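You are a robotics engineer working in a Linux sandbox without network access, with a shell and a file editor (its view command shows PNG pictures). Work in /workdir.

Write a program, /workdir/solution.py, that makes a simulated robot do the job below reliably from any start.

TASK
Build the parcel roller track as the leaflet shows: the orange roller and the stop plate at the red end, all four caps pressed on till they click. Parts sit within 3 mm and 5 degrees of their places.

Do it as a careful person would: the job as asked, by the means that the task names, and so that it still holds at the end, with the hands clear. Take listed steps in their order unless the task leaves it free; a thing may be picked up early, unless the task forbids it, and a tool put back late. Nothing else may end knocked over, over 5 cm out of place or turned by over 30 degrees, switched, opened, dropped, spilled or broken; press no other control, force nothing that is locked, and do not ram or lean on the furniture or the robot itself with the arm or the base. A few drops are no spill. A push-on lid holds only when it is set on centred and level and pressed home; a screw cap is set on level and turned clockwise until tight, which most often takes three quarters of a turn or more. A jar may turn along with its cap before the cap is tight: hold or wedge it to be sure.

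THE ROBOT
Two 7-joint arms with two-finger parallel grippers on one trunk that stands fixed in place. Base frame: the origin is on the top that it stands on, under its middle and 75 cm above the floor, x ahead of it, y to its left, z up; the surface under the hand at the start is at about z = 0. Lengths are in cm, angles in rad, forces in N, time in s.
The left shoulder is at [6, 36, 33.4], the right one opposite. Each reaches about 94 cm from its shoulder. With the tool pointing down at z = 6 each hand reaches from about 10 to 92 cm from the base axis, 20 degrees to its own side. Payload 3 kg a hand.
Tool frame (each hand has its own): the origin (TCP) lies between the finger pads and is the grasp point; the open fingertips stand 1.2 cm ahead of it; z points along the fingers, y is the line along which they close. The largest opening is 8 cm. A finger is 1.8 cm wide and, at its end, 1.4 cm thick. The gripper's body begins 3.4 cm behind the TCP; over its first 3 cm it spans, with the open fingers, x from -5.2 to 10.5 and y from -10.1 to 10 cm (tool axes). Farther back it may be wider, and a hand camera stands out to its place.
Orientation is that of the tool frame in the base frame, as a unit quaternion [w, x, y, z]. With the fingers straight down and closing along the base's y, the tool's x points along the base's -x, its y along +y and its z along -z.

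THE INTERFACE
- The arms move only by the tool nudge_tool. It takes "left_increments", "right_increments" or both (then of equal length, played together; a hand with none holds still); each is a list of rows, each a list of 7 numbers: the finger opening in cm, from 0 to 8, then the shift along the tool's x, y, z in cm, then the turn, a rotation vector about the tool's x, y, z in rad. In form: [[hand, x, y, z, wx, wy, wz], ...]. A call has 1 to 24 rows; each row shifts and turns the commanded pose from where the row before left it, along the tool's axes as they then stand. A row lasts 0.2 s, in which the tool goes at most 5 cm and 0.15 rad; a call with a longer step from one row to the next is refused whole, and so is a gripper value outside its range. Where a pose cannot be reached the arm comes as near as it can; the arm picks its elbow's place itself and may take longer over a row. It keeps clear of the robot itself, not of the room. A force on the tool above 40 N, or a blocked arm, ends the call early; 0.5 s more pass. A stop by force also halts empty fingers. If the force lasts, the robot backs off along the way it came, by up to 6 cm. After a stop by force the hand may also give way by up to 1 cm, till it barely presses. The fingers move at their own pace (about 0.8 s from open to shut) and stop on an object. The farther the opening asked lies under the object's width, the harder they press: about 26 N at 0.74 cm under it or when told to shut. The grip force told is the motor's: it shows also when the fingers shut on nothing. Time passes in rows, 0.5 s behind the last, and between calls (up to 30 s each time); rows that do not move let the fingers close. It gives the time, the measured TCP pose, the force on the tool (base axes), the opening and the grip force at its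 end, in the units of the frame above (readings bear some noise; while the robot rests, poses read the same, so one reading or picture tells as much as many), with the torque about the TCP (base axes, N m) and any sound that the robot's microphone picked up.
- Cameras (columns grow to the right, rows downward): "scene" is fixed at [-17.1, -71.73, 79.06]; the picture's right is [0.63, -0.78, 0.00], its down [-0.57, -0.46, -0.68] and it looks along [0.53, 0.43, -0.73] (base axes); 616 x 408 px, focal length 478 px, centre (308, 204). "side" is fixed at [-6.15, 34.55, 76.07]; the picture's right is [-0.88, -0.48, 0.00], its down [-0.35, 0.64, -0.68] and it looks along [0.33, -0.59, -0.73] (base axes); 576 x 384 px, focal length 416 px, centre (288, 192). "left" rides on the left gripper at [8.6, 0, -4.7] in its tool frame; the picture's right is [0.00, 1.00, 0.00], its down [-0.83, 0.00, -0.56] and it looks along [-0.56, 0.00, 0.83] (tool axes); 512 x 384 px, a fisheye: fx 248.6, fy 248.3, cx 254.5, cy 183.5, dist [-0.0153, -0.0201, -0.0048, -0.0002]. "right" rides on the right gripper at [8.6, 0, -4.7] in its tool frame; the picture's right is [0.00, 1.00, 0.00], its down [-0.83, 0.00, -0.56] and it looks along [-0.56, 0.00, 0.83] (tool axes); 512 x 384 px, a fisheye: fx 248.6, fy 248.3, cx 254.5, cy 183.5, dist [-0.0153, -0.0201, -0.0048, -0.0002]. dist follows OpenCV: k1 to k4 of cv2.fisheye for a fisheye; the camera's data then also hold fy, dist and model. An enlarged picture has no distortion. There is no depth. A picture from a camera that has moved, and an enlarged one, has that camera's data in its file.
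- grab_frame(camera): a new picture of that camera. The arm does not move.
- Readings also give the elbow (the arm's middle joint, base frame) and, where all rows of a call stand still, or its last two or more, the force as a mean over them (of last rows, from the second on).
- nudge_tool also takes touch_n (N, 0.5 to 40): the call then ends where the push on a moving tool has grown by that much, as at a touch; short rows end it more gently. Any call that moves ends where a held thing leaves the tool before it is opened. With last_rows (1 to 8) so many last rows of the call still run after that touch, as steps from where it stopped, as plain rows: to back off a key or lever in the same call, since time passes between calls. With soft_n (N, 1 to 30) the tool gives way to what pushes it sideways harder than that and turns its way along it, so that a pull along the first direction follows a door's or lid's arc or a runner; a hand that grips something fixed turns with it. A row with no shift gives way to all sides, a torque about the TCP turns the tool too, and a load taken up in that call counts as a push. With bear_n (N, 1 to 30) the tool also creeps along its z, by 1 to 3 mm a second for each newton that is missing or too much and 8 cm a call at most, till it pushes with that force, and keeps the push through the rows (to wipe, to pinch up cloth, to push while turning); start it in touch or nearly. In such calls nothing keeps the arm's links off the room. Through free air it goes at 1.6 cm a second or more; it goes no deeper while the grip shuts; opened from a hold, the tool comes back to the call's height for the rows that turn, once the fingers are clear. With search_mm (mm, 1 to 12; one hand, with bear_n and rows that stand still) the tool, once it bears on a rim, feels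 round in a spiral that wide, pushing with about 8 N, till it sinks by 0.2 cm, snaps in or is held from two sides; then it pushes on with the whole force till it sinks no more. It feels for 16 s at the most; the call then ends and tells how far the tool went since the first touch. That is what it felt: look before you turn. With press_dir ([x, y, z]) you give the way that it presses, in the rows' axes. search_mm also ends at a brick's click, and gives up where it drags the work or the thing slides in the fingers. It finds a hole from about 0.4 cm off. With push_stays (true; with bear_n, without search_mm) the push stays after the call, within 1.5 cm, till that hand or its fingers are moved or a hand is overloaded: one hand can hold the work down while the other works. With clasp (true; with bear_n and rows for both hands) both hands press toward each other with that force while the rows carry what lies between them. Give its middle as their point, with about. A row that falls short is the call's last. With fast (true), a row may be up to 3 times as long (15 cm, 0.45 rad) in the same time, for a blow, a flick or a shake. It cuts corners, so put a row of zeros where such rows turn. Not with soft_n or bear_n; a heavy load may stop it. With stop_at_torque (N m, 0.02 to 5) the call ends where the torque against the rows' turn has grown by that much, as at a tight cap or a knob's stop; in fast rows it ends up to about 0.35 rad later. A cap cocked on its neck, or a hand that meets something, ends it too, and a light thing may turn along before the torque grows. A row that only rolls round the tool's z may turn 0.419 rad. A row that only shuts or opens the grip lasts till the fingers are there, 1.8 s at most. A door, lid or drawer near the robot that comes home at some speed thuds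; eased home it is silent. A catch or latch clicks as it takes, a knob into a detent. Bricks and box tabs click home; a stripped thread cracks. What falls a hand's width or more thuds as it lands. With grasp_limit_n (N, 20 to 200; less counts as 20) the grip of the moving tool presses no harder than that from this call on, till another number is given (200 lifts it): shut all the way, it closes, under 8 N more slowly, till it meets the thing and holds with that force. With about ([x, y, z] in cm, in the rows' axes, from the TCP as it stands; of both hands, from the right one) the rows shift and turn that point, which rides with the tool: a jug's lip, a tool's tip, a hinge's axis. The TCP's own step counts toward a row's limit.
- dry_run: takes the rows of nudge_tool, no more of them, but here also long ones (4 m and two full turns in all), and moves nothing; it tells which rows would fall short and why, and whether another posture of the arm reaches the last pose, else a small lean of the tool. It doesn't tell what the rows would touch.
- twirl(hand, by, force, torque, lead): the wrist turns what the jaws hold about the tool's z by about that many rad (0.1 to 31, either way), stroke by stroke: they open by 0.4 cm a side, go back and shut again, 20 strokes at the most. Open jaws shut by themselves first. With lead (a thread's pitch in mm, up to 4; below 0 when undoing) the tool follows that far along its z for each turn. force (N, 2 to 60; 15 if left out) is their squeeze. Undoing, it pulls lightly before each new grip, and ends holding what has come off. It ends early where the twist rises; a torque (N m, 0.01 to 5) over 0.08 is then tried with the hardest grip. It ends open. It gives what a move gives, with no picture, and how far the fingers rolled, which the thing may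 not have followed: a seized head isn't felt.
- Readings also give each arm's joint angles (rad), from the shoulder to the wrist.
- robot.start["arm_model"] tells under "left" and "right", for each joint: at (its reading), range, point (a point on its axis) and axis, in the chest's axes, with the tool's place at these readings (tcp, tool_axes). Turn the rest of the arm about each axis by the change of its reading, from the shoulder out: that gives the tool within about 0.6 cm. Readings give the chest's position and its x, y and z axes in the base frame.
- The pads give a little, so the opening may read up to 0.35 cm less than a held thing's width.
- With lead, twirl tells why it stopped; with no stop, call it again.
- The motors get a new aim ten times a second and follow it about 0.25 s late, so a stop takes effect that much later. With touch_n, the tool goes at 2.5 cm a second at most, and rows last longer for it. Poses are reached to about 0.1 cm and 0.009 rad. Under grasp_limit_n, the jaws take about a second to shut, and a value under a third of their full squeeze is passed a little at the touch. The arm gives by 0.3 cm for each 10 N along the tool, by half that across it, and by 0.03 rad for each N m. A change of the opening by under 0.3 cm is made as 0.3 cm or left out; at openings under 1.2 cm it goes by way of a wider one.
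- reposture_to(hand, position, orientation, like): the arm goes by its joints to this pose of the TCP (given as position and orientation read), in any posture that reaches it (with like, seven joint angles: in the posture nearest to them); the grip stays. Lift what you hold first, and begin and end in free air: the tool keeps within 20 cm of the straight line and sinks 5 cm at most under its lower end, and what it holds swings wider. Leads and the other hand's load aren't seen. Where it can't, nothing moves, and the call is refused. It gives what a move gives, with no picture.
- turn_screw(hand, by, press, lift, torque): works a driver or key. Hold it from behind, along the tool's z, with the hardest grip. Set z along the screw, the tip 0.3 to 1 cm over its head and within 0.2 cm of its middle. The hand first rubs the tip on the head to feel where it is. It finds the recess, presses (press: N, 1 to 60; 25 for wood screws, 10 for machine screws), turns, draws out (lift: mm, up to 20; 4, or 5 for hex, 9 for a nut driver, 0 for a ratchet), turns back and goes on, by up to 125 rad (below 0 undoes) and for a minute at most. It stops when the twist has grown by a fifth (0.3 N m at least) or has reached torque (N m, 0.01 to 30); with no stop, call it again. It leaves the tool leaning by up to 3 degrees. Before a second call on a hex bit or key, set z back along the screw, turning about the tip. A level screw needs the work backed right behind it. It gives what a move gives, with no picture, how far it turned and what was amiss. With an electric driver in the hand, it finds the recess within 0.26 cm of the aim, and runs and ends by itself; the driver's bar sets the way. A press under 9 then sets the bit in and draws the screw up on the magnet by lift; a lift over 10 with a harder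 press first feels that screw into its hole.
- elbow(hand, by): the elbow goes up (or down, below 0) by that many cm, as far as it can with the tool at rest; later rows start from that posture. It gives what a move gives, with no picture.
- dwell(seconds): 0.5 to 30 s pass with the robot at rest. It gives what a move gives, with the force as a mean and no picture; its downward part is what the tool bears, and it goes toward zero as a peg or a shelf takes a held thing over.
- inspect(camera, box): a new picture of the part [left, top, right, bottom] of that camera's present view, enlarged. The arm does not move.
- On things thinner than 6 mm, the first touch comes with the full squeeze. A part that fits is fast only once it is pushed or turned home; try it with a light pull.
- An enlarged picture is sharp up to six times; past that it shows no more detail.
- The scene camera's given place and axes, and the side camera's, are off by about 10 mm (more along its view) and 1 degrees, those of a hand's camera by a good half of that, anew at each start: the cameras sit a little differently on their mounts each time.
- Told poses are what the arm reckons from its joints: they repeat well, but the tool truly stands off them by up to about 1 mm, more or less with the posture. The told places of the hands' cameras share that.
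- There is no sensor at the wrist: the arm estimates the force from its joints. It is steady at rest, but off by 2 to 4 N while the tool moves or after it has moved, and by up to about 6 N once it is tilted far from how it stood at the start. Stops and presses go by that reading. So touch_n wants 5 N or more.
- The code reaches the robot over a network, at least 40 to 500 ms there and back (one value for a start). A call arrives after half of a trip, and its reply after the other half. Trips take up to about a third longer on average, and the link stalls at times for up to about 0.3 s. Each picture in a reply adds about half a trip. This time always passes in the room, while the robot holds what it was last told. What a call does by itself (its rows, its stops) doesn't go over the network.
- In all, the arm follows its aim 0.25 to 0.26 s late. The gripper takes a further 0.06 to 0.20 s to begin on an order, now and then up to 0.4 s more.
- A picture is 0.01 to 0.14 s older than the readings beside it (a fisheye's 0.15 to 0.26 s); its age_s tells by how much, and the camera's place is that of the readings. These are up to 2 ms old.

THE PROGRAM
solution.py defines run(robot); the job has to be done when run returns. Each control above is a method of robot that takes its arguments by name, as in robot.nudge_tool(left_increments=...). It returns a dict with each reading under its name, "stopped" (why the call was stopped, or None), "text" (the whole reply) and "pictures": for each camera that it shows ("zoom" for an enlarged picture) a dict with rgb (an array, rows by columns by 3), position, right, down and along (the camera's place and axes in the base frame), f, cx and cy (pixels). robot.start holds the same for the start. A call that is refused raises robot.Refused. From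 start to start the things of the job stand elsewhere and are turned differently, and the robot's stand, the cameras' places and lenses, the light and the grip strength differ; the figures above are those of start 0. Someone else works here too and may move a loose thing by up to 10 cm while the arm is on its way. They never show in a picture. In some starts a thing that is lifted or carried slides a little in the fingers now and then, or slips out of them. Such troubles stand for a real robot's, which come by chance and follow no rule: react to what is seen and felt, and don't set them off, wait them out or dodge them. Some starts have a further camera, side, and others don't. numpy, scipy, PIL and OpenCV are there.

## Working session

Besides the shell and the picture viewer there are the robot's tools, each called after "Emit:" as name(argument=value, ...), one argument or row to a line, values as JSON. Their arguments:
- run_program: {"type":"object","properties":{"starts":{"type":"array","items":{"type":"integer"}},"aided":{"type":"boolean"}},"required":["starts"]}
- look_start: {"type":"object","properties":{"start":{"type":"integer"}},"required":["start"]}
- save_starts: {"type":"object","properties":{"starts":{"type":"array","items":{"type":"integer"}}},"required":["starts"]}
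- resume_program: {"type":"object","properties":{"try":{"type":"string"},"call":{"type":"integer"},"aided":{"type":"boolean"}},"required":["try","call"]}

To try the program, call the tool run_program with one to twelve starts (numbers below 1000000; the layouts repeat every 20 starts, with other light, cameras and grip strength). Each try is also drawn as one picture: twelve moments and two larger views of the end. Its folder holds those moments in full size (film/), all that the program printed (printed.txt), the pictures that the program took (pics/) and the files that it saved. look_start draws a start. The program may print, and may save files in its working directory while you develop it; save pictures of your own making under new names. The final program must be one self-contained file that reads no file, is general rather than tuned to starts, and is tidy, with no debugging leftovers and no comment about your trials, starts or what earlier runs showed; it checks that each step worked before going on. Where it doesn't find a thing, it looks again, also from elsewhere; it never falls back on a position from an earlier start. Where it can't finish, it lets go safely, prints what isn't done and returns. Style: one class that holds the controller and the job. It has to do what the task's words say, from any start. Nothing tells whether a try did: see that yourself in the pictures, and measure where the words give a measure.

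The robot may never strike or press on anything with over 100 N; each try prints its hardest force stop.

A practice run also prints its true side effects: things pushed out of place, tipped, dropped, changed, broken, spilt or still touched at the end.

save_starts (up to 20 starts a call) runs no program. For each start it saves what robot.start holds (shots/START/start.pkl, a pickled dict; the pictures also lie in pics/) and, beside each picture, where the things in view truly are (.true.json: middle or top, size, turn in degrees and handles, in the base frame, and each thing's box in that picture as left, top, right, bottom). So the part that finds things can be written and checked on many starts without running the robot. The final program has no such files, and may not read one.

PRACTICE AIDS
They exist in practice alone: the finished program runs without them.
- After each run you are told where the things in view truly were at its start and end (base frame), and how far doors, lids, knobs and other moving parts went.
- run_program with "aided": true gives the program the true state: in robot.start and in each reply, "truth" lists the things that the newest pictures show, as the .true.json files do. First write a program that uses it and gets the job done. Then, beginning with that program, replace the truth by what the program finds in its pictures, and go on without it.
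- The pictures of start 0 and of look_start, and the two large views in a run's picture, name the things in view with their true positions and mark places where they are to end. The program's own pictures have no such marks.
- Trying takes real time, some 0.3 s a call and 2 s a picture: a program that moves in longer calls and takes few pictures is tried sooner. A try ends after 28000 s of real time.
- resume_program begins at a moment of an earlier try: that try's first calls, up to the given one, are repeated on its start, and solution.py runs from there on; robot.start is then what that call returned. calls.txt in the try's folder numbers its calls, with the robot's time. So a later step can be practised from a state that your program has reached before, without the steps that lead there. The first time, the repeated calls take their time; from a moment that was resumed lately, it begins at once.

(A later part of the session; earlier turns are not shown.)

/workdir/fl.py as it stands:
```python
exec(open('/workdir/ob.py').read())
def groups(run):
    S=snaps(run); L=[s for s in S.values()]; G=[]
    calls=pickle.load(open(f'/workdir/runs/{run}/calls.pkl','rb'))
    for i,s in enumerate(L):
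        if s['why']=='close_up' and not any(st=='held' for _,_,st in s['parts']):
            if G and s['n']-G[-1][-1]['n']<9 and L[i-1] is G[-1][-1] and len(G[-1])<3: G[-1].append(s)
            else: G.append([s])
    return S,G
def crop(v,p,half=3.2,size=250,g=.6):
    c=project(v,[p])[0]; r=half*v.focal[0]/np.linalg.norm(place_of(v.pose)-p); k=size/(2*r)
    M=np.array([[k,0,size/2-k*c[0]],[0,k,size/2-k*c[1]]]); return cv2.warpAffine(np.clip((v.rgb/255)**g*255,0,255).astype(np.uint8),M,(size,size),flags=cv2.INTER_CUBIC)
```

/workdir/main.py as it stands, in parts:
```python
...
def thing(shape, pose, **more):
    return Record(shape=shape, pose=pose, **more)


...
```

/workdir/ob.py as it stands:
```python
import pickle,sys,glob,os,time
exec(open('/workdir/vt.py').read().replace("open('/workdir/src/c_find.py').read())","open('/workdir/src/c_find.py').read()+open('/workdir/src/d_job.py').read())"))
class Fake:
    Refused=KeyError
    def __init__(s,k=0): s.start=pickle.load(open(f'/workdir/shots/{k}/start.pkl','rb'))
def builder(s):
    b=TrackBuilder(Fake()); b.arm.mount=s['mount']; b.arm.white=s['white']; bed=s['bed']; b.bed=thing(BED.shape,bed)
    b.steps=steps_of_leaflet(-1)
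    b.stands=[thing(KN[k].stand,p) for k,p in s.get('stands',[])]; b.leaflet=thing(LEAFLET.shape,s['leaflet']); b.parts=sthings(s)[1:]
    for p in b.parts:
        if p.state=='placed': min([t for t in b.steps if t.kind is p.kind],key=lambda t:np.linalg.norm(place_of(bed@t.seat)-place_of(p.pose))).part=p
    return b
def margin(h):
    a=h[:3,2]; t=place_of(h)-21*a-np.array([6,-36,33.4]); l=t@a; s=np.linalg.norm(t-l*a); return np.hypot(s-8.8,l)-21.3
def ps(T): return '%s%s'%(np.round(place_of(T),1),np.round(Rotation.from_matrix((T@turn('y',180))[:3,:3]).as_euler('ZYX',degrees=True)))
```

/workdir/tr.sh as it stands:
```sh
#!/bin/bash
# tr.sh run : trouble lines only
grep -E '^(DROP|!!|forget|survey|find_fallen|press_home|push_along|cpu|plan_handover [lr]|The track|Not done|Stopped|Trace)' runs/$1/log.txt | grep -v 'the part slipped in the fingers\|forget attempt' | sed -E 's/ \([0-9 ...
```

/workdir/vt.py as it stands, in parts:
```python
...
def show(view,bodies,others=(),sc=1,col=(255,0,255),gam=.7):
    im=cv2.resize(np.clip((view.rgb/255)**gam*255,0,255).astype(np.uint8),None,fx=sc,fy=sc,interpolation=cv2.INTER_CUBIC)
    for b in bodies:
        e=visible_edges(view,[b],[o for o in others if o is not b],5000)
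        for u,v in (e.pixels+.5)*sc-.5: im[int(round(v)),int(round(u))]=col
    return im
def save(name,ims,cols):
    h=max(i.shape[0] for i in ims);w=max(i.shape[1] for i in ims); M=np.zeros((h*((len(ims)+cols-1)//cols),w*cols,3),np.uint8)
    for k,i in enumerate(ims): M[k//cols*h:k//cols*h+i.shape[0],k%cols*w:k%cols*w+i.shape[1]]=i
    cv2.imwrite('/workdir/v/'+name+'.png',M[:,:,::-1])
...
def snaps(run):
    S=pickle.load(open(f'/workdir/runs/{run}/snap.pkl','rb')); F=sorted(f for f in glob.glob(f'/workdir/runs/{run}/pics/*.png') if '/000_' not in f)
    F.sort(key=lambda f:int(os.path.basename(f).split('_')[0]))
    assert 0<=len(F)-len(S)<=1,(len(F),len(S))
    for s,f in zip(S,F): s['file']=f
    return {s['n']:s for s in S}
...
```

Emit:
run_program(
  starts=[15,16,17,18],
  aided=true,
)

```text
start 15: the program ran to its end; ended at 3138 s after 2006 calls; force stops 0; side effects: none; picture: runs/029_start15/film.png
truly, at the start (base frame, cm): slotted rail middle [27.4, -3.3, 2.0], turned 176.0 degrees; yellow guide bar middle [29.8, 6.4, 1.7], turned 0.0 degrees; slotted rail middle [29.8, 1.2, 2.0], turned 0.0 degrees; yellow guide bar middle [32.9, 9.8, 1.7], turned 177.0 degrees; blue roller middle [22.4, -45.6, 2.1], turned -90.0 degrees; blue roller middle [22.4, -58.6, 2.1], turned -90.0 degrees; blue roller middle [37.2, -45.6, 2.1], turned -90.0 degrees; blue roller middle [37.2, -52.1, 2.1], turned -90.0 degrees; orange brake roller middle [22.4, -52.1, 2.1], turned -90.0 degrees; red stop plate middle [40.3, -13.5, 3.9], turned 0.0 degrees; green ramp middle [39.2, -33.0, 2.2], turned 0.0 degrees; push cap middle [34.0, -9.4, 1.5], turned -173.0 degrees; push cap middle [34.8, -15.5, 1.5], turned -90.0 degrees; push cap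 middle [33.9, -32.9, 1.5], turned -157.0 degrees; push cap middle [34.8, -38.0, 1.5], turned -90.0 degrees; track leaflet middle [55.2, -24.0, 13.3], turned -90.0 degrees
truly, at the end (base frame, cm): slotted rail middle [17.8, -24.1, 2.8], turned -90.0 degrees; yellow guide bar middle [17.8, -24.0, 5.3], turned -90.0 degrees; slotted rail middle [29.5, -24.1, 2.8], turned -90.0 degrees; yellow guide bar middle [32.9, 9.8, 1.7], turned 177.0 degrees; blue roller middle [23.7, -15.5, 3.3], turned -90.0 degrees; blue roller middle [23.7, -24.1, 3.3], turned -90.0 degrees; blue roller middle [23.7, -19.8, 3.3], turned -90.0 degrees; blue roller middle [23.7, -28.4, 3.3], turned -90.0 degrees; orange brake roller middle [23.6, -32.7, 3.3], turned -90.0 degrees; red stop plate middle [23.6, -35.6, 4.5], turned -90.0 degrees; green ramp middle [23.6, -11.4, 3.0], turned -90.0 degrees; push cap middle [34.0, -9.4, 1.5], turned -173.0 degrees; push cap middle [34.8, -15.5, 1.5], turned -90.0 degrees; push cap middle [33.9, -32.9, 1.5], turned -157.0 degrees; push cap middle [34.8, -38.0, 1.5], turned -90.0 degrees; washcloth middle [23.0, -79.8, 2.2], its own corners [[21.9, -84.6, 0.3], [29.1, -75.8, 0.3], [19.6, -77.7, 3.9], [13.7, -86.8, 0.3]], 28% lying open
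truly, parts that move: right drawer of the table slides from 0 (shut) to 310 (open) mm: 0 at the start, 0 to 0 on the way, 0 at the end
done 8 /15 align #103 the part slipped in the fingers; travel #155 the part slipped in the fingers; thread #489 the part slipped in the fingers; attempt #734 there is no way to take the part; attempt #830 the part was not found; pick #1163 the part is no longer where it was 0.14/-238; attempt #1239 the part was not found; attempt #1354 the part was not found;

start 16: the program ran to its end; ended at 1720 s after 1257 calls; force stops 1, the hardest at 40 N; side effects: none; picture: runs/029_start16/film.png
truly, at the start (base frame, cm): slotted rail middle [29.8, -4.0, 2.0], turned 0.0 degrees; yellow guide bar middle [29.8, 6.4, 1.7], turned 0.0 degrees; slotted rail middle [29.8, 1.2, 2.0], turned 0.0 degrees; yellow guide bar middle [32.3, 15.3, 1.7], turned 26.0 degrees; blue roller middle [22.4, -45.6, 2.1], turned -90.0 degrees; blue roller middle [22.4, -58.6, 2.1], turned -90.0 degrees; blue roller middle [37.2, -45.6, 2.1], turned -90.0 degrees; blue roller middle [37.2, -52.1, 2.1], turned -90.0 degrees; orange brake roller middle [22.4, -52.1, 2.1], turned -90.0 degrees; red stop plate middle [40.3, -13.5, 3.9], turned 0.0 degrees; green ramp middle [39.2, -33.0, 2.2], turned 0.0 degrees; push cap middle [34.1, -11.9, 1.5], turned 5.0 degrees; push cap middle [34.2, -17.6, 1.5], turned -154.0 degrees; push cap middle [34.8, -32.5, 1.5], turned -90.0 degrees; push cap middle [34.8, -38.0, 1.5], turned -90.0 degrees; track leaflet middle [55.4, -23.1, 13.3], turned -90.0 degrees
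truly, at the end (base frame, cm): slotted rail middle [17.8, -24.0, 2.8], turned -90.0 degrees; yellow guide bar middle [17.8, -24.0, 5.3], turned 90.0 degrees; slotted rail middle [29.5, -24.0, 2.8], turned -90.0 degrees; yellow guide bar middle [32.3, 15.3, 1.7], turned 26.0 degrees; blue roller middle [23.6, -15.4, 3.3], turned -90.0 degrees; blue roller middle [23.7, -24.0, 3.3], turned -90.0 degrees; blue roller middle [23.7, -19.8, 3.3], turned -90.0 degrees; blue roller middle [23.7, -28.4, 3.3], turned -90.0 degrees; orange brake roller middle [23.7, -32.7, 3.3], turned -90.0 degrees; red stop plate middle [23.8, -35.6, 4.5], turned -90.0 degrees; green ramp middle [23.6, -11.3, 3.0], turned -90.0 degrees; push cap middle [34.1, -11.9, 1.5], turned 5.0 degrees; push cap middle [34.2, -17.6, 1.5], turned -154.0 degrees; push cap middle [34.8, -32.5, 1.5], turned -90.0 degrees; push cap middle [34.8, -38.0, 1.5], turned -90.0 degrees; washcloth middle [23.0, -79.8, 2.2], its own corners [[21.9, -84.6, 0.3], [29.1, -75.8, 0.3], [19.6, -77.7, 3.9], [13.7, -86.8, 0.3]], 28% lying open
done 8 /15 align #106 the part slipped in the fingers; travel #154 the part slipped in the fingers; place #523 the part does not go into its seat 0.91/117 0.; thread #635 the part slipped in the fingers; travel #785 there is no free way; travel #786 there is no free way; travel #787 there is no free way; travel #788 there is no free way;

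start 17: the program ran to its end; ended at 3232 s after 2324 calls; force stops 0; side effects: none; picture: runs/029_start17/film.png
truly, at the start (base frame, cm): slotted rail middle [29.8, -4.0, 2.0], turned 0.0 degrees; yellow guide bar middle [29.8, 6.4, 1.7], turned 0.0 degrees; slotted rail middle [29.8, 1.2, 2.0], turned 0.0 degrees; yellow guide bar middle [31.8, 13.5, 1.7], turned 12.0 degrees; blue roller middle [22.4, -45.6, 2.1], turned -90.0 degrees; blue roller middle [22.4, -58.6, 2.1], turned -90.0 degrees; blue roller middle [37.2, -45.6, 2.1], turned -90.0 degrees; blue roller middle [37.2, -52.1, 2.1], turned -90.0 degrees; orange brake roller middle [22.4, -52.1, 2.1], turned -90.0 degrees; red stop plate middle [40.3, -13.5, 3.9], turned 0.0 degrees; green ramp middle [39.2, -33.0, 2.2], turned 0.0 degrees; push cap middle [34.8, -10.0, 1.5], turned -90.0 degrees; push cap middle [36.6, -16.3, 1.5], turned 66.0 degrees; push cap middle [34.8, -32.5, 1.5], turned -90.0 degrees; push cap middle [33.8, -38.1, 1.5], turned -144.0 degrees; track leaflet middle [55.2, -24.0, 13.3], turned -90.0 degrees
truly, at the end (base frame, cm): slotted rail middle [29.5, -24.0, 2.8], turned 90.0 degrees; yellow guide bar middle [29.8, 6.4, 1.7], turned 0.0 degrees; slotted rail middle [17.8, -24.0, 2.8], turned -90.0 degrees; yellow guide bar middle [19.5, -23.4, 7.1], turned 90.0 degrees; blue roller middle [23.6, -15.4, 3.3], turned -90.0 degrees; blue roller middle [23.7, -28.3, 3.3], turned -90.0 degrees; blue roller middle [23.7, -19.7, 3.3], turned -90.0 degrees; blue roller middle [23.6, -24.0, 3.3], turned -90.0 degrees; orange brake roller middle [23.6, -32.6, 3.3], turned -90.0 degrees; red stop plate middle [23.6, -35.6, 4.5], turned -90.0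 degrees; green ramp middle [23.7, -11.3, 3.0], turned -90.0 degrees; push cap middle [34.8, -10.0, 1.5], turned -90.0 degrees; push cap middle [36.6, -16.3, 1.5], turned 66.0 degrees; push cap middle [34.8, -32.5, 1.5], turned -90.0 degrees; push cap middle [33.8, -38.1, 1.5], turned -145.0 degrees; washcloth middle [23.0, -79.8, 2.2], its own corners [[21.9, -84.6, 0.3], [29.1, -75.8, 0.3], [19.6, -77.7, 3.9], [13.7, -86.8, 0.3]], 28% lying open
done 6 /15 align #106 the part slipped in the fingers; travel #169 the part slipped in the fingers; travel #424 the part slipped in the fingers; align #848 the part slipped in the fingers; attempt #1115 the part was not found; attempt #1198 the part was not found; attempt #1281 the part was not found; attempt #1390 the part was not found;

start 18: the program ran to its end; ended at 408 s after 327 calls; force stops 0; side effects: track rail0 is still touched; picture: runs/029_start18/film.png
truly, at the start (base frame, cm): slotted rail middle [29.8, -4.0, 2.0], turned 0.0 degrees; yellow guide bar middle [32.4, 7.4, 1.7], turned -174.0 degrees; slotted rail middle [29.8, 1.2, 2.0], turned 0.0 degrees; yellow guide bar middle [29.8, 11.6, 1.7], turned 0.0 degrees; blue roller middle [22.4, -45.6, 2.1], turned -90.0 degrees; blue roller middle [22.4, -58.6, 2.1], turned -90.0 degrees; blue roller middle [37.2, -45.6, 2.1], turned -90.0 degrees; blue roller middle [37.2, -52.1, 2.1], turned -90.0 degrees; orange brake roller middle [22.4, -52.1, 2.1], turned -90.0 degrees; red stop plate middle [40.3, -13.5, 3.9], turned 0.0 degrees; green ramp middle [39.2, -33.0, 2.2], turned 0.0 degrees; push cap middle [34.8, -10.0, 1.5], turned -90.0 degrees; push cap middle [34.8, -15.5, 1.5], turned -90.0 degrees; push cap middle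 [34.8, -32.5, 1.5], turned -90.0 degrees; push cap middle [34.1, -40.1, 1.5], turned 41.0 degrees; track leaflet middle [55.2, -24.0, 13.3], turned -90.0 degrees
truly, at the end (base frame, cm): slotted rail middle [36.0, -0.2, 27.9], turned 150.0 degrees; yellow guide bar middle [32.4, 7.4, 1.7], turned -174.0 degrees; slotted rail middle [29.8, 1.2, 2.0], turned 0.0 degrees; yellow guide bar middle [29.8, 11.6, 1.7], turned 0.0 degrees; blue roller middle [22.4, -45.6, 2.1], turned -90.0 degrees; blue roller middle [22.4, -58.6, 2.1], turned -90.0 degrees; blue roller middle [37.2, -45.6, 2.1], turned -90.0 degrees; blue roller middle [37.2, -52.1, 2.1], turned -90.0 degrees; orange brake roller middle [22.4, -52.1, 2.1], turned -90.0 degrees; red stop plate middle [37.3, -18.6, 2.1], turned -88.0 degrees; green ramp middle [39.2, -33.0, 2.2], turned 0.0 degrees; push cap middle [34.8, -10.0, 1.5], turned -90.0 degrees; push cap middle [34.8, -15.5, 1.5], turned -90.0 degrees; push cap middle [34.8, -32.5, 1.5], turned -90.0 degrees; push cap middle [34.1, -40.1, 1.5], turned 41.0 degrees; track leaflet middle [55.7, -24.1, 13.3], turned -91.0 degrees
done 0 /15 travel #101 the part slipped in the fingers; travel #197 the part slipped in the fingers; travel #299 there is no free way; travel #313 there is no free way; pped: there is no free way; travel #327 there is no free way;
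```

```bash
cd /workdir; for r in 029_start1{5,6,7,8}; do echo "=== $r"; N=23 W=135 ./tr.sh $r; done
```

```text
=== 029_start15
DROP align rail[18.10 -23.73 9.51] y90.4 t0.5
find_fallen rail True rail[19.03 -22.87 2.81] y90.3 t0.2 T[19.1, -22.8, 2.8] y-90.0 t0
survey missing [] open 15
DROP travel rail[19.84 -24.06 10.82] y90.5 t0.2
find_fallen rail True rail[19.12 -23.31 2.80] y90.1 t0.4 T[19.2, -23.3, 2.8] y-90.0 t0
survey missing [] open 15
DROP lower guide bar[17.62 -24.07 8.73] y90.2 t0.2
forget survey rail[17.64 -24.14 2.83] y-89.6 t0.2 0.04/-489 
find_fallen guide bar False 
find_fallen rail False 
find_fallen guide bar False 
find_fallen rail False 
survey missing ['guide bar', 'rail'] open 7
find_fallen guide bar False 
find_fallen rail True rail[29.62 -23.83 2.08] y-89.7 t96.8 T[29.5, -24.1, 2.8] y-90.0 t0
find_fallen guide bar True guide bar[14.81 -20.41 1.60] y-89.7 t36.1 T[17.8, -24.0, 5.3] y-90.0 t0
survey missing [] open 7
push_along False 
!! attempt #734 there is no way to take the part 
forget survey guide bar[14.81 -20.41 1.60] y-89.7 t36.1 0.79/267 
find_fallen guide bar False 
find_fallen rail False 
find_fallen guide bar False 
=== 029_start16
DROP align rail[18.28 -23.84 9.52] y90.0 t0.7
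find_fallen rail True rail[19.75 -23.51 2.76] y89.9 t0.2 T[19.7, -23.6, 2.8] y-90.0 t0
survey missing [] open 15
DROP travel rail[19.74 -23.45 8.93] y90.3 t0.2
find_fallen rail True rail[19.78 -23.44 2.76] y90.4 t0.4 T[19.8, -23.6, 2.8] y-90.0 t0
survey missing [] open 15
!! place #523 the part does not go into its seat 0.91/117 0.91/115 0.91/117 0.91/117 0.91/115 0.90/117
find_fallen stop plate True stop plate[40.35 -13.36 3.87] y-90.2 t0.4 T[40.3, -13.5, 3.9] y0.0 t0
survey missing [] open 7
DROP lower guide bar[17.71 -23.89 7.89] y89.7 t0.5
forget survey rail[17.74 -23.86 2.74] y-90.0 t0.2 0.03/-523 
find_fallen guide bar False 
find_fallen rail False 
find_fallen guide bar False 
find_fallen rail False 
survey missing ['guide bar', 'rail'] open 7
!! travel #785 there is no free way 
!! travel #786 there is no free way 
!! travel #787 there is no free way 
!! travel #788 there is no free way 
!! travel #789 there is no free way 
!! travel #790 there is no free way 
!! travel #791 there is no free way 
=== 029_start17
DROP align rail[18.80 -23.86 9.87] y89.6 t0.4
forget survey blue roller[22.25 -58.47 2.08] y-0.1 t0.0 0.97/338 
find_fallen rail True rail[19.42 -23.83 2.82] y89.6 t0.1 T[19.4, -23.9, 2.8] y-90.0 t0
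find_fallen blue roller True blue roller[22.42 -58.41 2.12] y179.8 t0.8 T[22.4, -58.6, 2.1] y-90.0 t90
survey missing [] open 15
DROP travel rail[19.83 -23.86 10.83] y89.8 t0.2
find_fallen rail True rail[21.90 -23.84 2.09] y89.4 t88.9 T[21.9, -24.0, 2.1] y-90.0 t90
survey missing [] open 15
plan_handover right rail[21.90 -23.84 2.09] y89.4 t88.9 cost 5.8 take[21.95 -17.32 3.36][89 25 -1] put[27.18 -2.60 2.84][180 29 0]
forget set_down rail[25.83 -2.60 1.98] y180.0 t0.0 0.97/259 
forget survey blue roller[22.42 -58.41 2.12] y179.8 t0.8 0.95/325 
find_fallen rail True rail[25.72 -2.52 2.04] y179.8 t0.3 T[25.7, -2.7, 2.0] y180.0 t0
find_fallen blue roller True blue roller[22.41 -58.40 2.14] y-0.2 t1.0 T[22.4, -58.6, 2.1] y-90.0 t90
survey missing [] open 15
find_fallen rail True rail[29.72 1.42 2.01] y179.7 t0.2 T[29.7, 1.3, 2.0] y0.0 t0
survey missing [] open 15
DROP align guide bar[18.72 -23.91 9.63] y89.3 t0.2
forget survey stop plate[23.53 -35.46 4.50] y179.8 t0.2 0.39/-36 
forget survey blue roller[23.56 -23.86 3.28] y179.8 t0.2 0.80/194 
forget survey rail[17.70 -23.84 2.80] y-90.2 t0.2 0.01/-650 
find_fallen stop plate True stop plate[23.63 -35.47 4.53] y-0.1 t0.5 T[23.6, -35.6, 4.5] y-90.0 t0
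find_fallen guide bar True guide bar[19.43 -23.26 7.13] y-90.1 t7.5 T[19.5, -23.4, 7.1] y90.0 t8
find_fallen rail False 
=== 029_start18
DROP travel rail[29.64 -14.58 10.80] y134.9 t0.3
forget survey stop plate[40.34 -13.43 3.94] y90.2 t0.0 0.68/182 
forget survey cap[34.86 -9.86 1.49] y-0.2 t0.0 0.45/-23 
forget survey cap[34.86 -15.39 1.49] y-0.3 t0.0 0.62/20 
find_fallen stop plate True stop plate[40.30 -13.35 4.01] y-90.1 t0.2 T[40.3, -13.5, 3.9] y0.0 t0
find_fallen rail True rail[32.29 -9.48 5.29] y-35.2 t99.9 T[32.3, -9.6, 5.2] y-35.0 t80
find_fallen cap True cap[34.83 -15.35 1.56] y-132.4 t2.0 T[34.8, -15.5, 1.5] y-90.0 t0
find_fallen cap True cap[34.79 -9.78 1.79] y-150.8 t0.6 T[34.8, -10.0, 1.5] y-90.0 t0
survey missing [] open 15
plan_handover left rail[32.29 -9.48 5.29] y-35.2 t99.9 cost 3.7 take[33.80 -10.75 6.76][-31 10 10] put[17.77 -20.50 3.94][90 36 0]
DROP travel rail[34.21 -3.39 23.28] y10.8 t52.4
forget survey stop plate[40.30 -13.35 4.01] y-90.1 t0.2 0.05/-355 
forget survey cap[34.83 -15.35 1.56] y-132.4 t2.0 0.06/-112 
find_fallen stop plate True stop plate[37.31 -18.48 2.20] y-71.6 t93.1 T[37.3, -18.6, 2.1] y-88.0 t93
find_fallen rail True rail[31.64 -4.74 1.40] y-179.7 t89.8 T[31.6, -4.9, 1.3] y0.0 t90
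find_fallen cap True cap[34.83 -15.39 0.95] y96.9 t32.1 T[34.8, -15.5, 1.5] y-90.0 t0
survey missing [] open 15
plan_handover left rail[31.64 -4.74 1.40] y-179.7 t89.8 cost 4.2 take[33.92 -4.73 2.67][0 25 0] put[17.77 -20.50 3.94][90 36 0]
!! travel #299 there is no free way 
!! travel #313 there is no free way 
Stopped: there is no free way
!! travel #327 there is no free way 
Not done: rail, rail, orange roller, blue roller, blue roller, blue roller, blue roller, ramp, stop plate, guide bar, guide bar, cap, c
```

```bash
cd /workdir && grep -B7 -A2 -m1 '^!! travel #785' runs/029_start16/log.txt | cut -c1-330; echo; awk '/^plan_handover left rail\[31.64/{f=1} f' runs/029_start18/log.txt | head -26 | cut -c1-300
```

```text
  #770 1015s R[-24.25 -22.91 16.11][80 34 0] F[3 -1 2] op8.00 J[1.1 -1.1 1.4 2.7 1.3 1.8 0.2] 
  #775 1018s R[-32.71 -30.52 16.15][80 34 0] F[4 0 -1] op8.00 J[1.2 -1.1 1.5 2.6 1.5 1.8 0.4] 
  #780 1022s R[-21.44 -28.46 16.12][120 34 0] F[2 1 -0] op8.00 J[1.3 -1.1 1.4 2.6 1.1 1.8 -0.3] 
find_fallen rail False  (16.7s)
survey missing ['guide bar', 'rail'] open 7 (92.2s)
  #784 1029s R[-12.42 -28.52 21.16][120 34 0] F[1 -1 -0] op8.00 J[1.4 -1.2 1.1 2.8 0.8 1.9 -0.4] 
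  #785 1031s R[-12.42 -28.51 21.11][120 34 -0] F[1 1 -1] op8.00 J[2.2 -0.6 0.3 2.9 0.4 1.4 0.2] right hand out of reach, approached as far as the arm can: row 1
!! travel #785 there is no free way 
rail: there is no free way
  #786 1033s R[-12.39 -28.55 25.11][120 34 0] F[2 1 -1] op8.00 J[2.2 -0.7 0.3 2.9 0.4 1.5 0.2] 

plan_handover left rail[31.64 -4.74 1.40] y-179.7 t89.8 cost 4.2 take[33.92 -4.73 2.67][0 25 0] put[17.77 -20.50 3.94][90 36 0] hold[-2.28 1.27 0.00][-155 0 90] meet[34.48 1.91 28.90][168 17 48] [38.54 -2.36 28.77][-3 25 51] (4.2s)
  #265 366s L[33.95 -4.75 8.70][1 25 0] F[0 -1 -0] op3.89 J[0.6 0.4 0.3 2.2 0.3 0.8 0.7] 
  #268 369s L[33.97 -4.74 6.10][0 24 -0] F[-0 -1 -0] op3.89 J[0.6 0.5 0.3 2.2 0.3 0.8 0.6] 
  #269 372s L[33.92 -4.74 2.62][0 25 0] F[-1 1 -0] op3.89 J[0.6 0.6 0.3 2.2 0.3 0.7 0.6] 
  #270 373s L[33.92 -4.73 2.63][0 25 0] F[-0 0 -0] op2.78 J[0.6 0.6 0.3 2.2 0.3 0.7 0.6] 
  #271 375s L[33.88 -4.72 5.12][0 25 0] F[-2 0 -4] op2.76 J[0.6 0.5 0.3 2.2 0.3 0.8 0.6] 
pick True   T[31.6, -4.9, 3.8] y0.0 t90 
  #272 376s L[33.89 -4.78 9.16][0 25 0] F[1 -0 -4] op2.76 J[0.6 0.4 0.3 2.2 0.3 0.9 0.7] 
locate_held 0.89/176 0.89/174 0.82/256 rail[31.73 -4.86 7.82] y-179.7 t89.8 slid[-0.10 -0.05 -0.09][0.0 0.4 -0.1] T[31.7, -5.0, 7.8] y0.0 t90 
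  #278 384s L[34.31 -0.16 23.45][-132 19 33] F[-0 1 -2] op2.76 J[0.6 -0.2 0.3 2.7 -1.2 0.3 -0.4] 
  #279 387s L[34.45 1.92 28.84][169 17 48] F[-0 -1 -1] op2.76 J[2.1 -0.6 -1.5 2.4 -2.9 -0.3 -0.0] 
  #281 392s R[39.81 -6.96 32.10][-2 25 51] F[-2 2 -2] op3.14 J[-0.3 -0.4 0.7 2.5 1.3 1.3 -0.1] 
  #282 395s R[38.45 -2.27 28.57][-2 25 51] F[-3 4 -0] op3.14 J[-0.3 -0.3 0.8 2.5 1.4 1.2 -0.1] 
  #283 396s R[38.44 -2.29 28.55][-2 25 52] F[-4 4 -0] op1.39 J[-0.3 -0.3 0.8 2.5 1.4 1.2 -0.1] 
  #284 397s L[34.45 1.91 28.89][168 17 48] F[-0 -0 1] op4.56 J[2.1 -0.6 -1.5 2.4 -2.9 -0.3 -0.1] 
  #285 399s L[34.14 6.49 32.69][168 17 48] F[-1 0 1] op4.56 J[1.8 -0.6 -1.3 2.4 -2.7 -0.5 -0.2] 
  #286 dry left hand would fall short: row 2, 3, 4, 5, 6 (row 2: joint 5, 6 at its end (1 is at the shoulder); short by 1.5 cm and 0.105 rad; another posture of the arm reaches the last pose)
  #287 dry left hand would fall short: row 3, 4, 5, 6 (row 3: joint 5, 6 at its end (1 is at the shoulder); short by 8.8 cm and 0.663 rad; another posture of the arm reaches the last pose)
  #288 dry left hand would fall short: row 3, 4, 5, 6 (row 3: joint 5, 6 at its end (1 is at the shoulder); short by 10.2 cm and 0.768 rad; another posture of the arm reaches the last pose)
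  #289 dry left hand would fall short: row 1 (row 1: joint 5, 6 at its end (1 is at the shoulder); short by 4.1 cm and 0.0 rad; another posture of the arm reaches the last pose)
  #290 dry left hand would fall short: row 1 (row 1: joint 5, 6 at its end (1 is at the shoulder); short by 1.4 cm and 0.017 rad; another posture of the arm reaches the last pose)
  #291 dry left hand would fall short: row 1 (row 1: joint 5, 6 at its end (1 is at the shoulder); short by 2.1 cm and 0.0 rad; another posture of the arm reaches the last pose)
  #292 401s L[34.14 6.48 32.71][168 17 48] F[-2 1 -0] op4.56 J[1.7 -0.4 -1.3 2.5 -2.4 -0.5 -0.6] 
  #293 dry left hand would fall short: row 2, 3, 4, 5, 6 (row 2: joint 5, 6 at its end (1 is at the shoulder); short by 1.5 cm and 0.105 rad; another posture of the arm reaches the last pose)
  #294 dry left hand would fall short: row 3, 4, 5, 6 (row 3: joint 5, 6 at its end (1 is at the shoulder); short by 8.4 cm and 0.628 rad; another posture of the arm reaches the last pose)
  #295 dry left hand would fall short: row 3, 4, 5, 6 (row 3: joint 5, 6 at its end (1 is at the shoulder); short by 10.2 cm and 0.768 rad; another posture of the arm reaches the last pose)
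```

```bash
cd /workdir && awk '/^workable_plan.*stop plate/{f=1} f' runs/029_start16/log.txt | grep -v locate_track | head -24 | sed -E 's/ J\[[^]]*\]//' | cut -c1-190
```

```text
workable_plan right stop plate[40.31 -13.39 3.81] y89.9 t0.0 cost 2.6 take[40.30 -11.23 6.36][87 33 -5] put[25.78 -35.45 6.97][0 33 -0] hold[2.16 0.00 2.55][0 33 0] (3.6s)
  #436 552s R[40.21 -11.24 12.37][87 33 -5] F[1 0 -0] op1.79 
  #439 555s R[40.39 -11.27 9.88][87 33 -5] F[3 1 -1] op1.79 
  #440 558s R[40.39 -11.22 6.34][87 33 -5] F[5 1 0] op1.79 
  #441 558s R[40.19 -11.21 6.32][88 33 -4] F[-3 0 1] op0.61 
  #442 560s R[40.33 -11.12 8.81][87 33 -5] F[2 0 0] op0.61 
pick True   T[40.5, -13.5, 6.4] y0.0 t4 
  #444 566s R[25.91 -35.59 11.15][0 33 -0] F[0 -1 1] op0.61 
locate_held 0.90/112 0.91/114 0.93/127 stop plate[23.61 -35.44 8.51] y0.5 t6.2 slid[-0.12 0.16 -0.10][0.0 -6.3 0.2] T[23.6, -35.6, 8.6] y-90.0 t0 
  #449 570s R[26.28 -35.60 10.11][0 39 -0] F[2 -1 2] op0.61 
  #450 574s R[26.23 -35.62 7.49][-0 40 0] F[1 -0 3] op0.61 stopped in row 12 (right hand): TOUCH
locate_held 0.93/125 0.93/125 0.91/121 stop plate[23.57 -35.46 5.33] y-0.2 t8.9 slid[-0.22 0.13 0.08][-0.0 1.8 0.2] T[23.5, -35.6, 5.4] y-90.0 t9 
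slot_in False h[1.62 0.11] 
  #455 579s R[25.93 -35.49 11.04][0 31 0] F[2 -2 2] op0.61 
locate_held 0.86/99 0.86/99 0.89/117 stop plate[23.64 -35.33 8.44] y0.3 t8.3 slid[-0.21 0.15 0.02][0.0 -6.6 0.2] T[23.6, -35.5, 8.5] y-90.0 t0 
  #460 584s R[26.48 -35.61 10.01][-0 40 -1] F[1 -0 1] op0.61 
  #461 587s R[26.44 -35.62 7.46][-0 40 -0] F[2 -1 1] op0.61 stopped in row 11 (right hand): TOUCH
locate_held 0.91/117 0.91/117 0.89/115 stop plate[23.75 -35.47 5.35] y0.1 t7.3 slid[-0.24 0.14 0.13][-0.0 0.4 0.1] T[23.8, -35.6, 5.3] y-90.0 t9 
slot_in False h[1.44 0.21] (1.5s)
  #466 593s R[26.28 -35.55 11.04][0 33 0] F[1 -1 0] op0.61 
locate_held 0.86/99 0.88/135 0.90/119 stop plate[23.92 -35.42 8.58] y0.2 t1.9 slid[-0.20 0.13 0.09][-0.0 1.7 0.1] T[23.9, -35.6, 8.6] y-90.0 t2 
  #471 597s R[26.19 -35.54 10.27][-0 31 -0] F[0 -1 2] op0.61 
  #472 598s R[26.25 -35.44 10.27][-0 31 -0] F[0 -1 1] op0.61 
  #473 599s R[26.21 -35.40 9.78][0 32 0] F[1 -1 5] op0.61 stopped in row 3 (right hand): TOUCH
```

```bash
cd /workdir && cat t12.py; cat > t21.py <<'E'
exec(open('/workdir/fl.py').read())
S=snaps('029_start16'); L=[s for s in S.values() if 444<s['n']<455]; print([(s['n'],s['why']) for s in L])
ims=[]
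for s in L[:3]:
    v=sv(s); b=builder(s); p=[p for p in b.parts if p.state=='held'][0]; nxt=[t for t in S.values() if t['n']>449][0]
    est=thing(p.shape,s['hand']@nxt['grip']); ims.append(show(v,[est],sc=1))
ims=[cv2.resize(i,None,fx=min(1,440/i.shape[0]),fy=min(1,440/i.shape[0])) for i in ims]; save('a',ims,3)
E
python t21.py
```

```text
exec(open('/workdir/ob.py').read())
def replay(run,kindname,maxn=99):
    S=snaps(run); N=sorted(S); out=[]
    for i,n in enumerate(N):
        s=S[n]
        if s['why']!='locate_held' or not any(k==kindname and st=='held' for k,p,st in s['parts']): continue
        V=[sv(s)]+[sv(S[m]) for m in N[i+1:i+3] if S[m]['why']=='close_up']
        b=builder(s); part=[p for p in b.parts if p.state=='held'][0]; A=b.arm; A.held=part; A.grip=s['grip']
        if not out: g0=s['grip']; h=inverse(g0); pitch=Rotation.from_matrix((h@turn('y',180))[:3,:3]).as_euler('ZYX',degrees=True)[1]
        part.pose=s["hand"]@A.grip; A.planned=Record(hold=inverse(g0),take=inverse(g0),pitch=pitch)
        class B(TrackBuilder):
            hand=s['hand']; opening=s['opening']
        b.__class__=B; it=iter(V); b.look=lambda *a:next(it); b.close_up=lambda *a:next(it)
        try: b.locate_held()
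        except Exception as e: print(n,e); continue
        key=kindname.split()[0] if kindname!='guide bar' else 'bar'
        t=min([t for t in S[N[i+1]]['truth'] if key in t[0]],key=lambda t:np.linalg.norm(t[1]-place_of(part.pose)))
        ch=step_of(A.planned.hold@A.grip)
        print(run[4:],n,'err',(place_of(part.pose)-t[1]).round(2),'tilt est %.1f true %s'%(np.degrees(np.arccos(part.pose[2,2])),t[3]),'slid',ch[:3].round(2),np.degrees(ch[3:]).round(1)); out.append(n)
        if len(out)>=maxn: break
if __name__=='__main__':
    replay('025_start4','stop plate',12)
    for k in (0,1,2,5): replay('025_start%d'%k,'stop plate',2)
[(446, 'locate_held'), (447, 'close_up'), (448, 'close_up'), (452, 'locate_held'), (453, 'close_up'), (454, 'close_up')]
```

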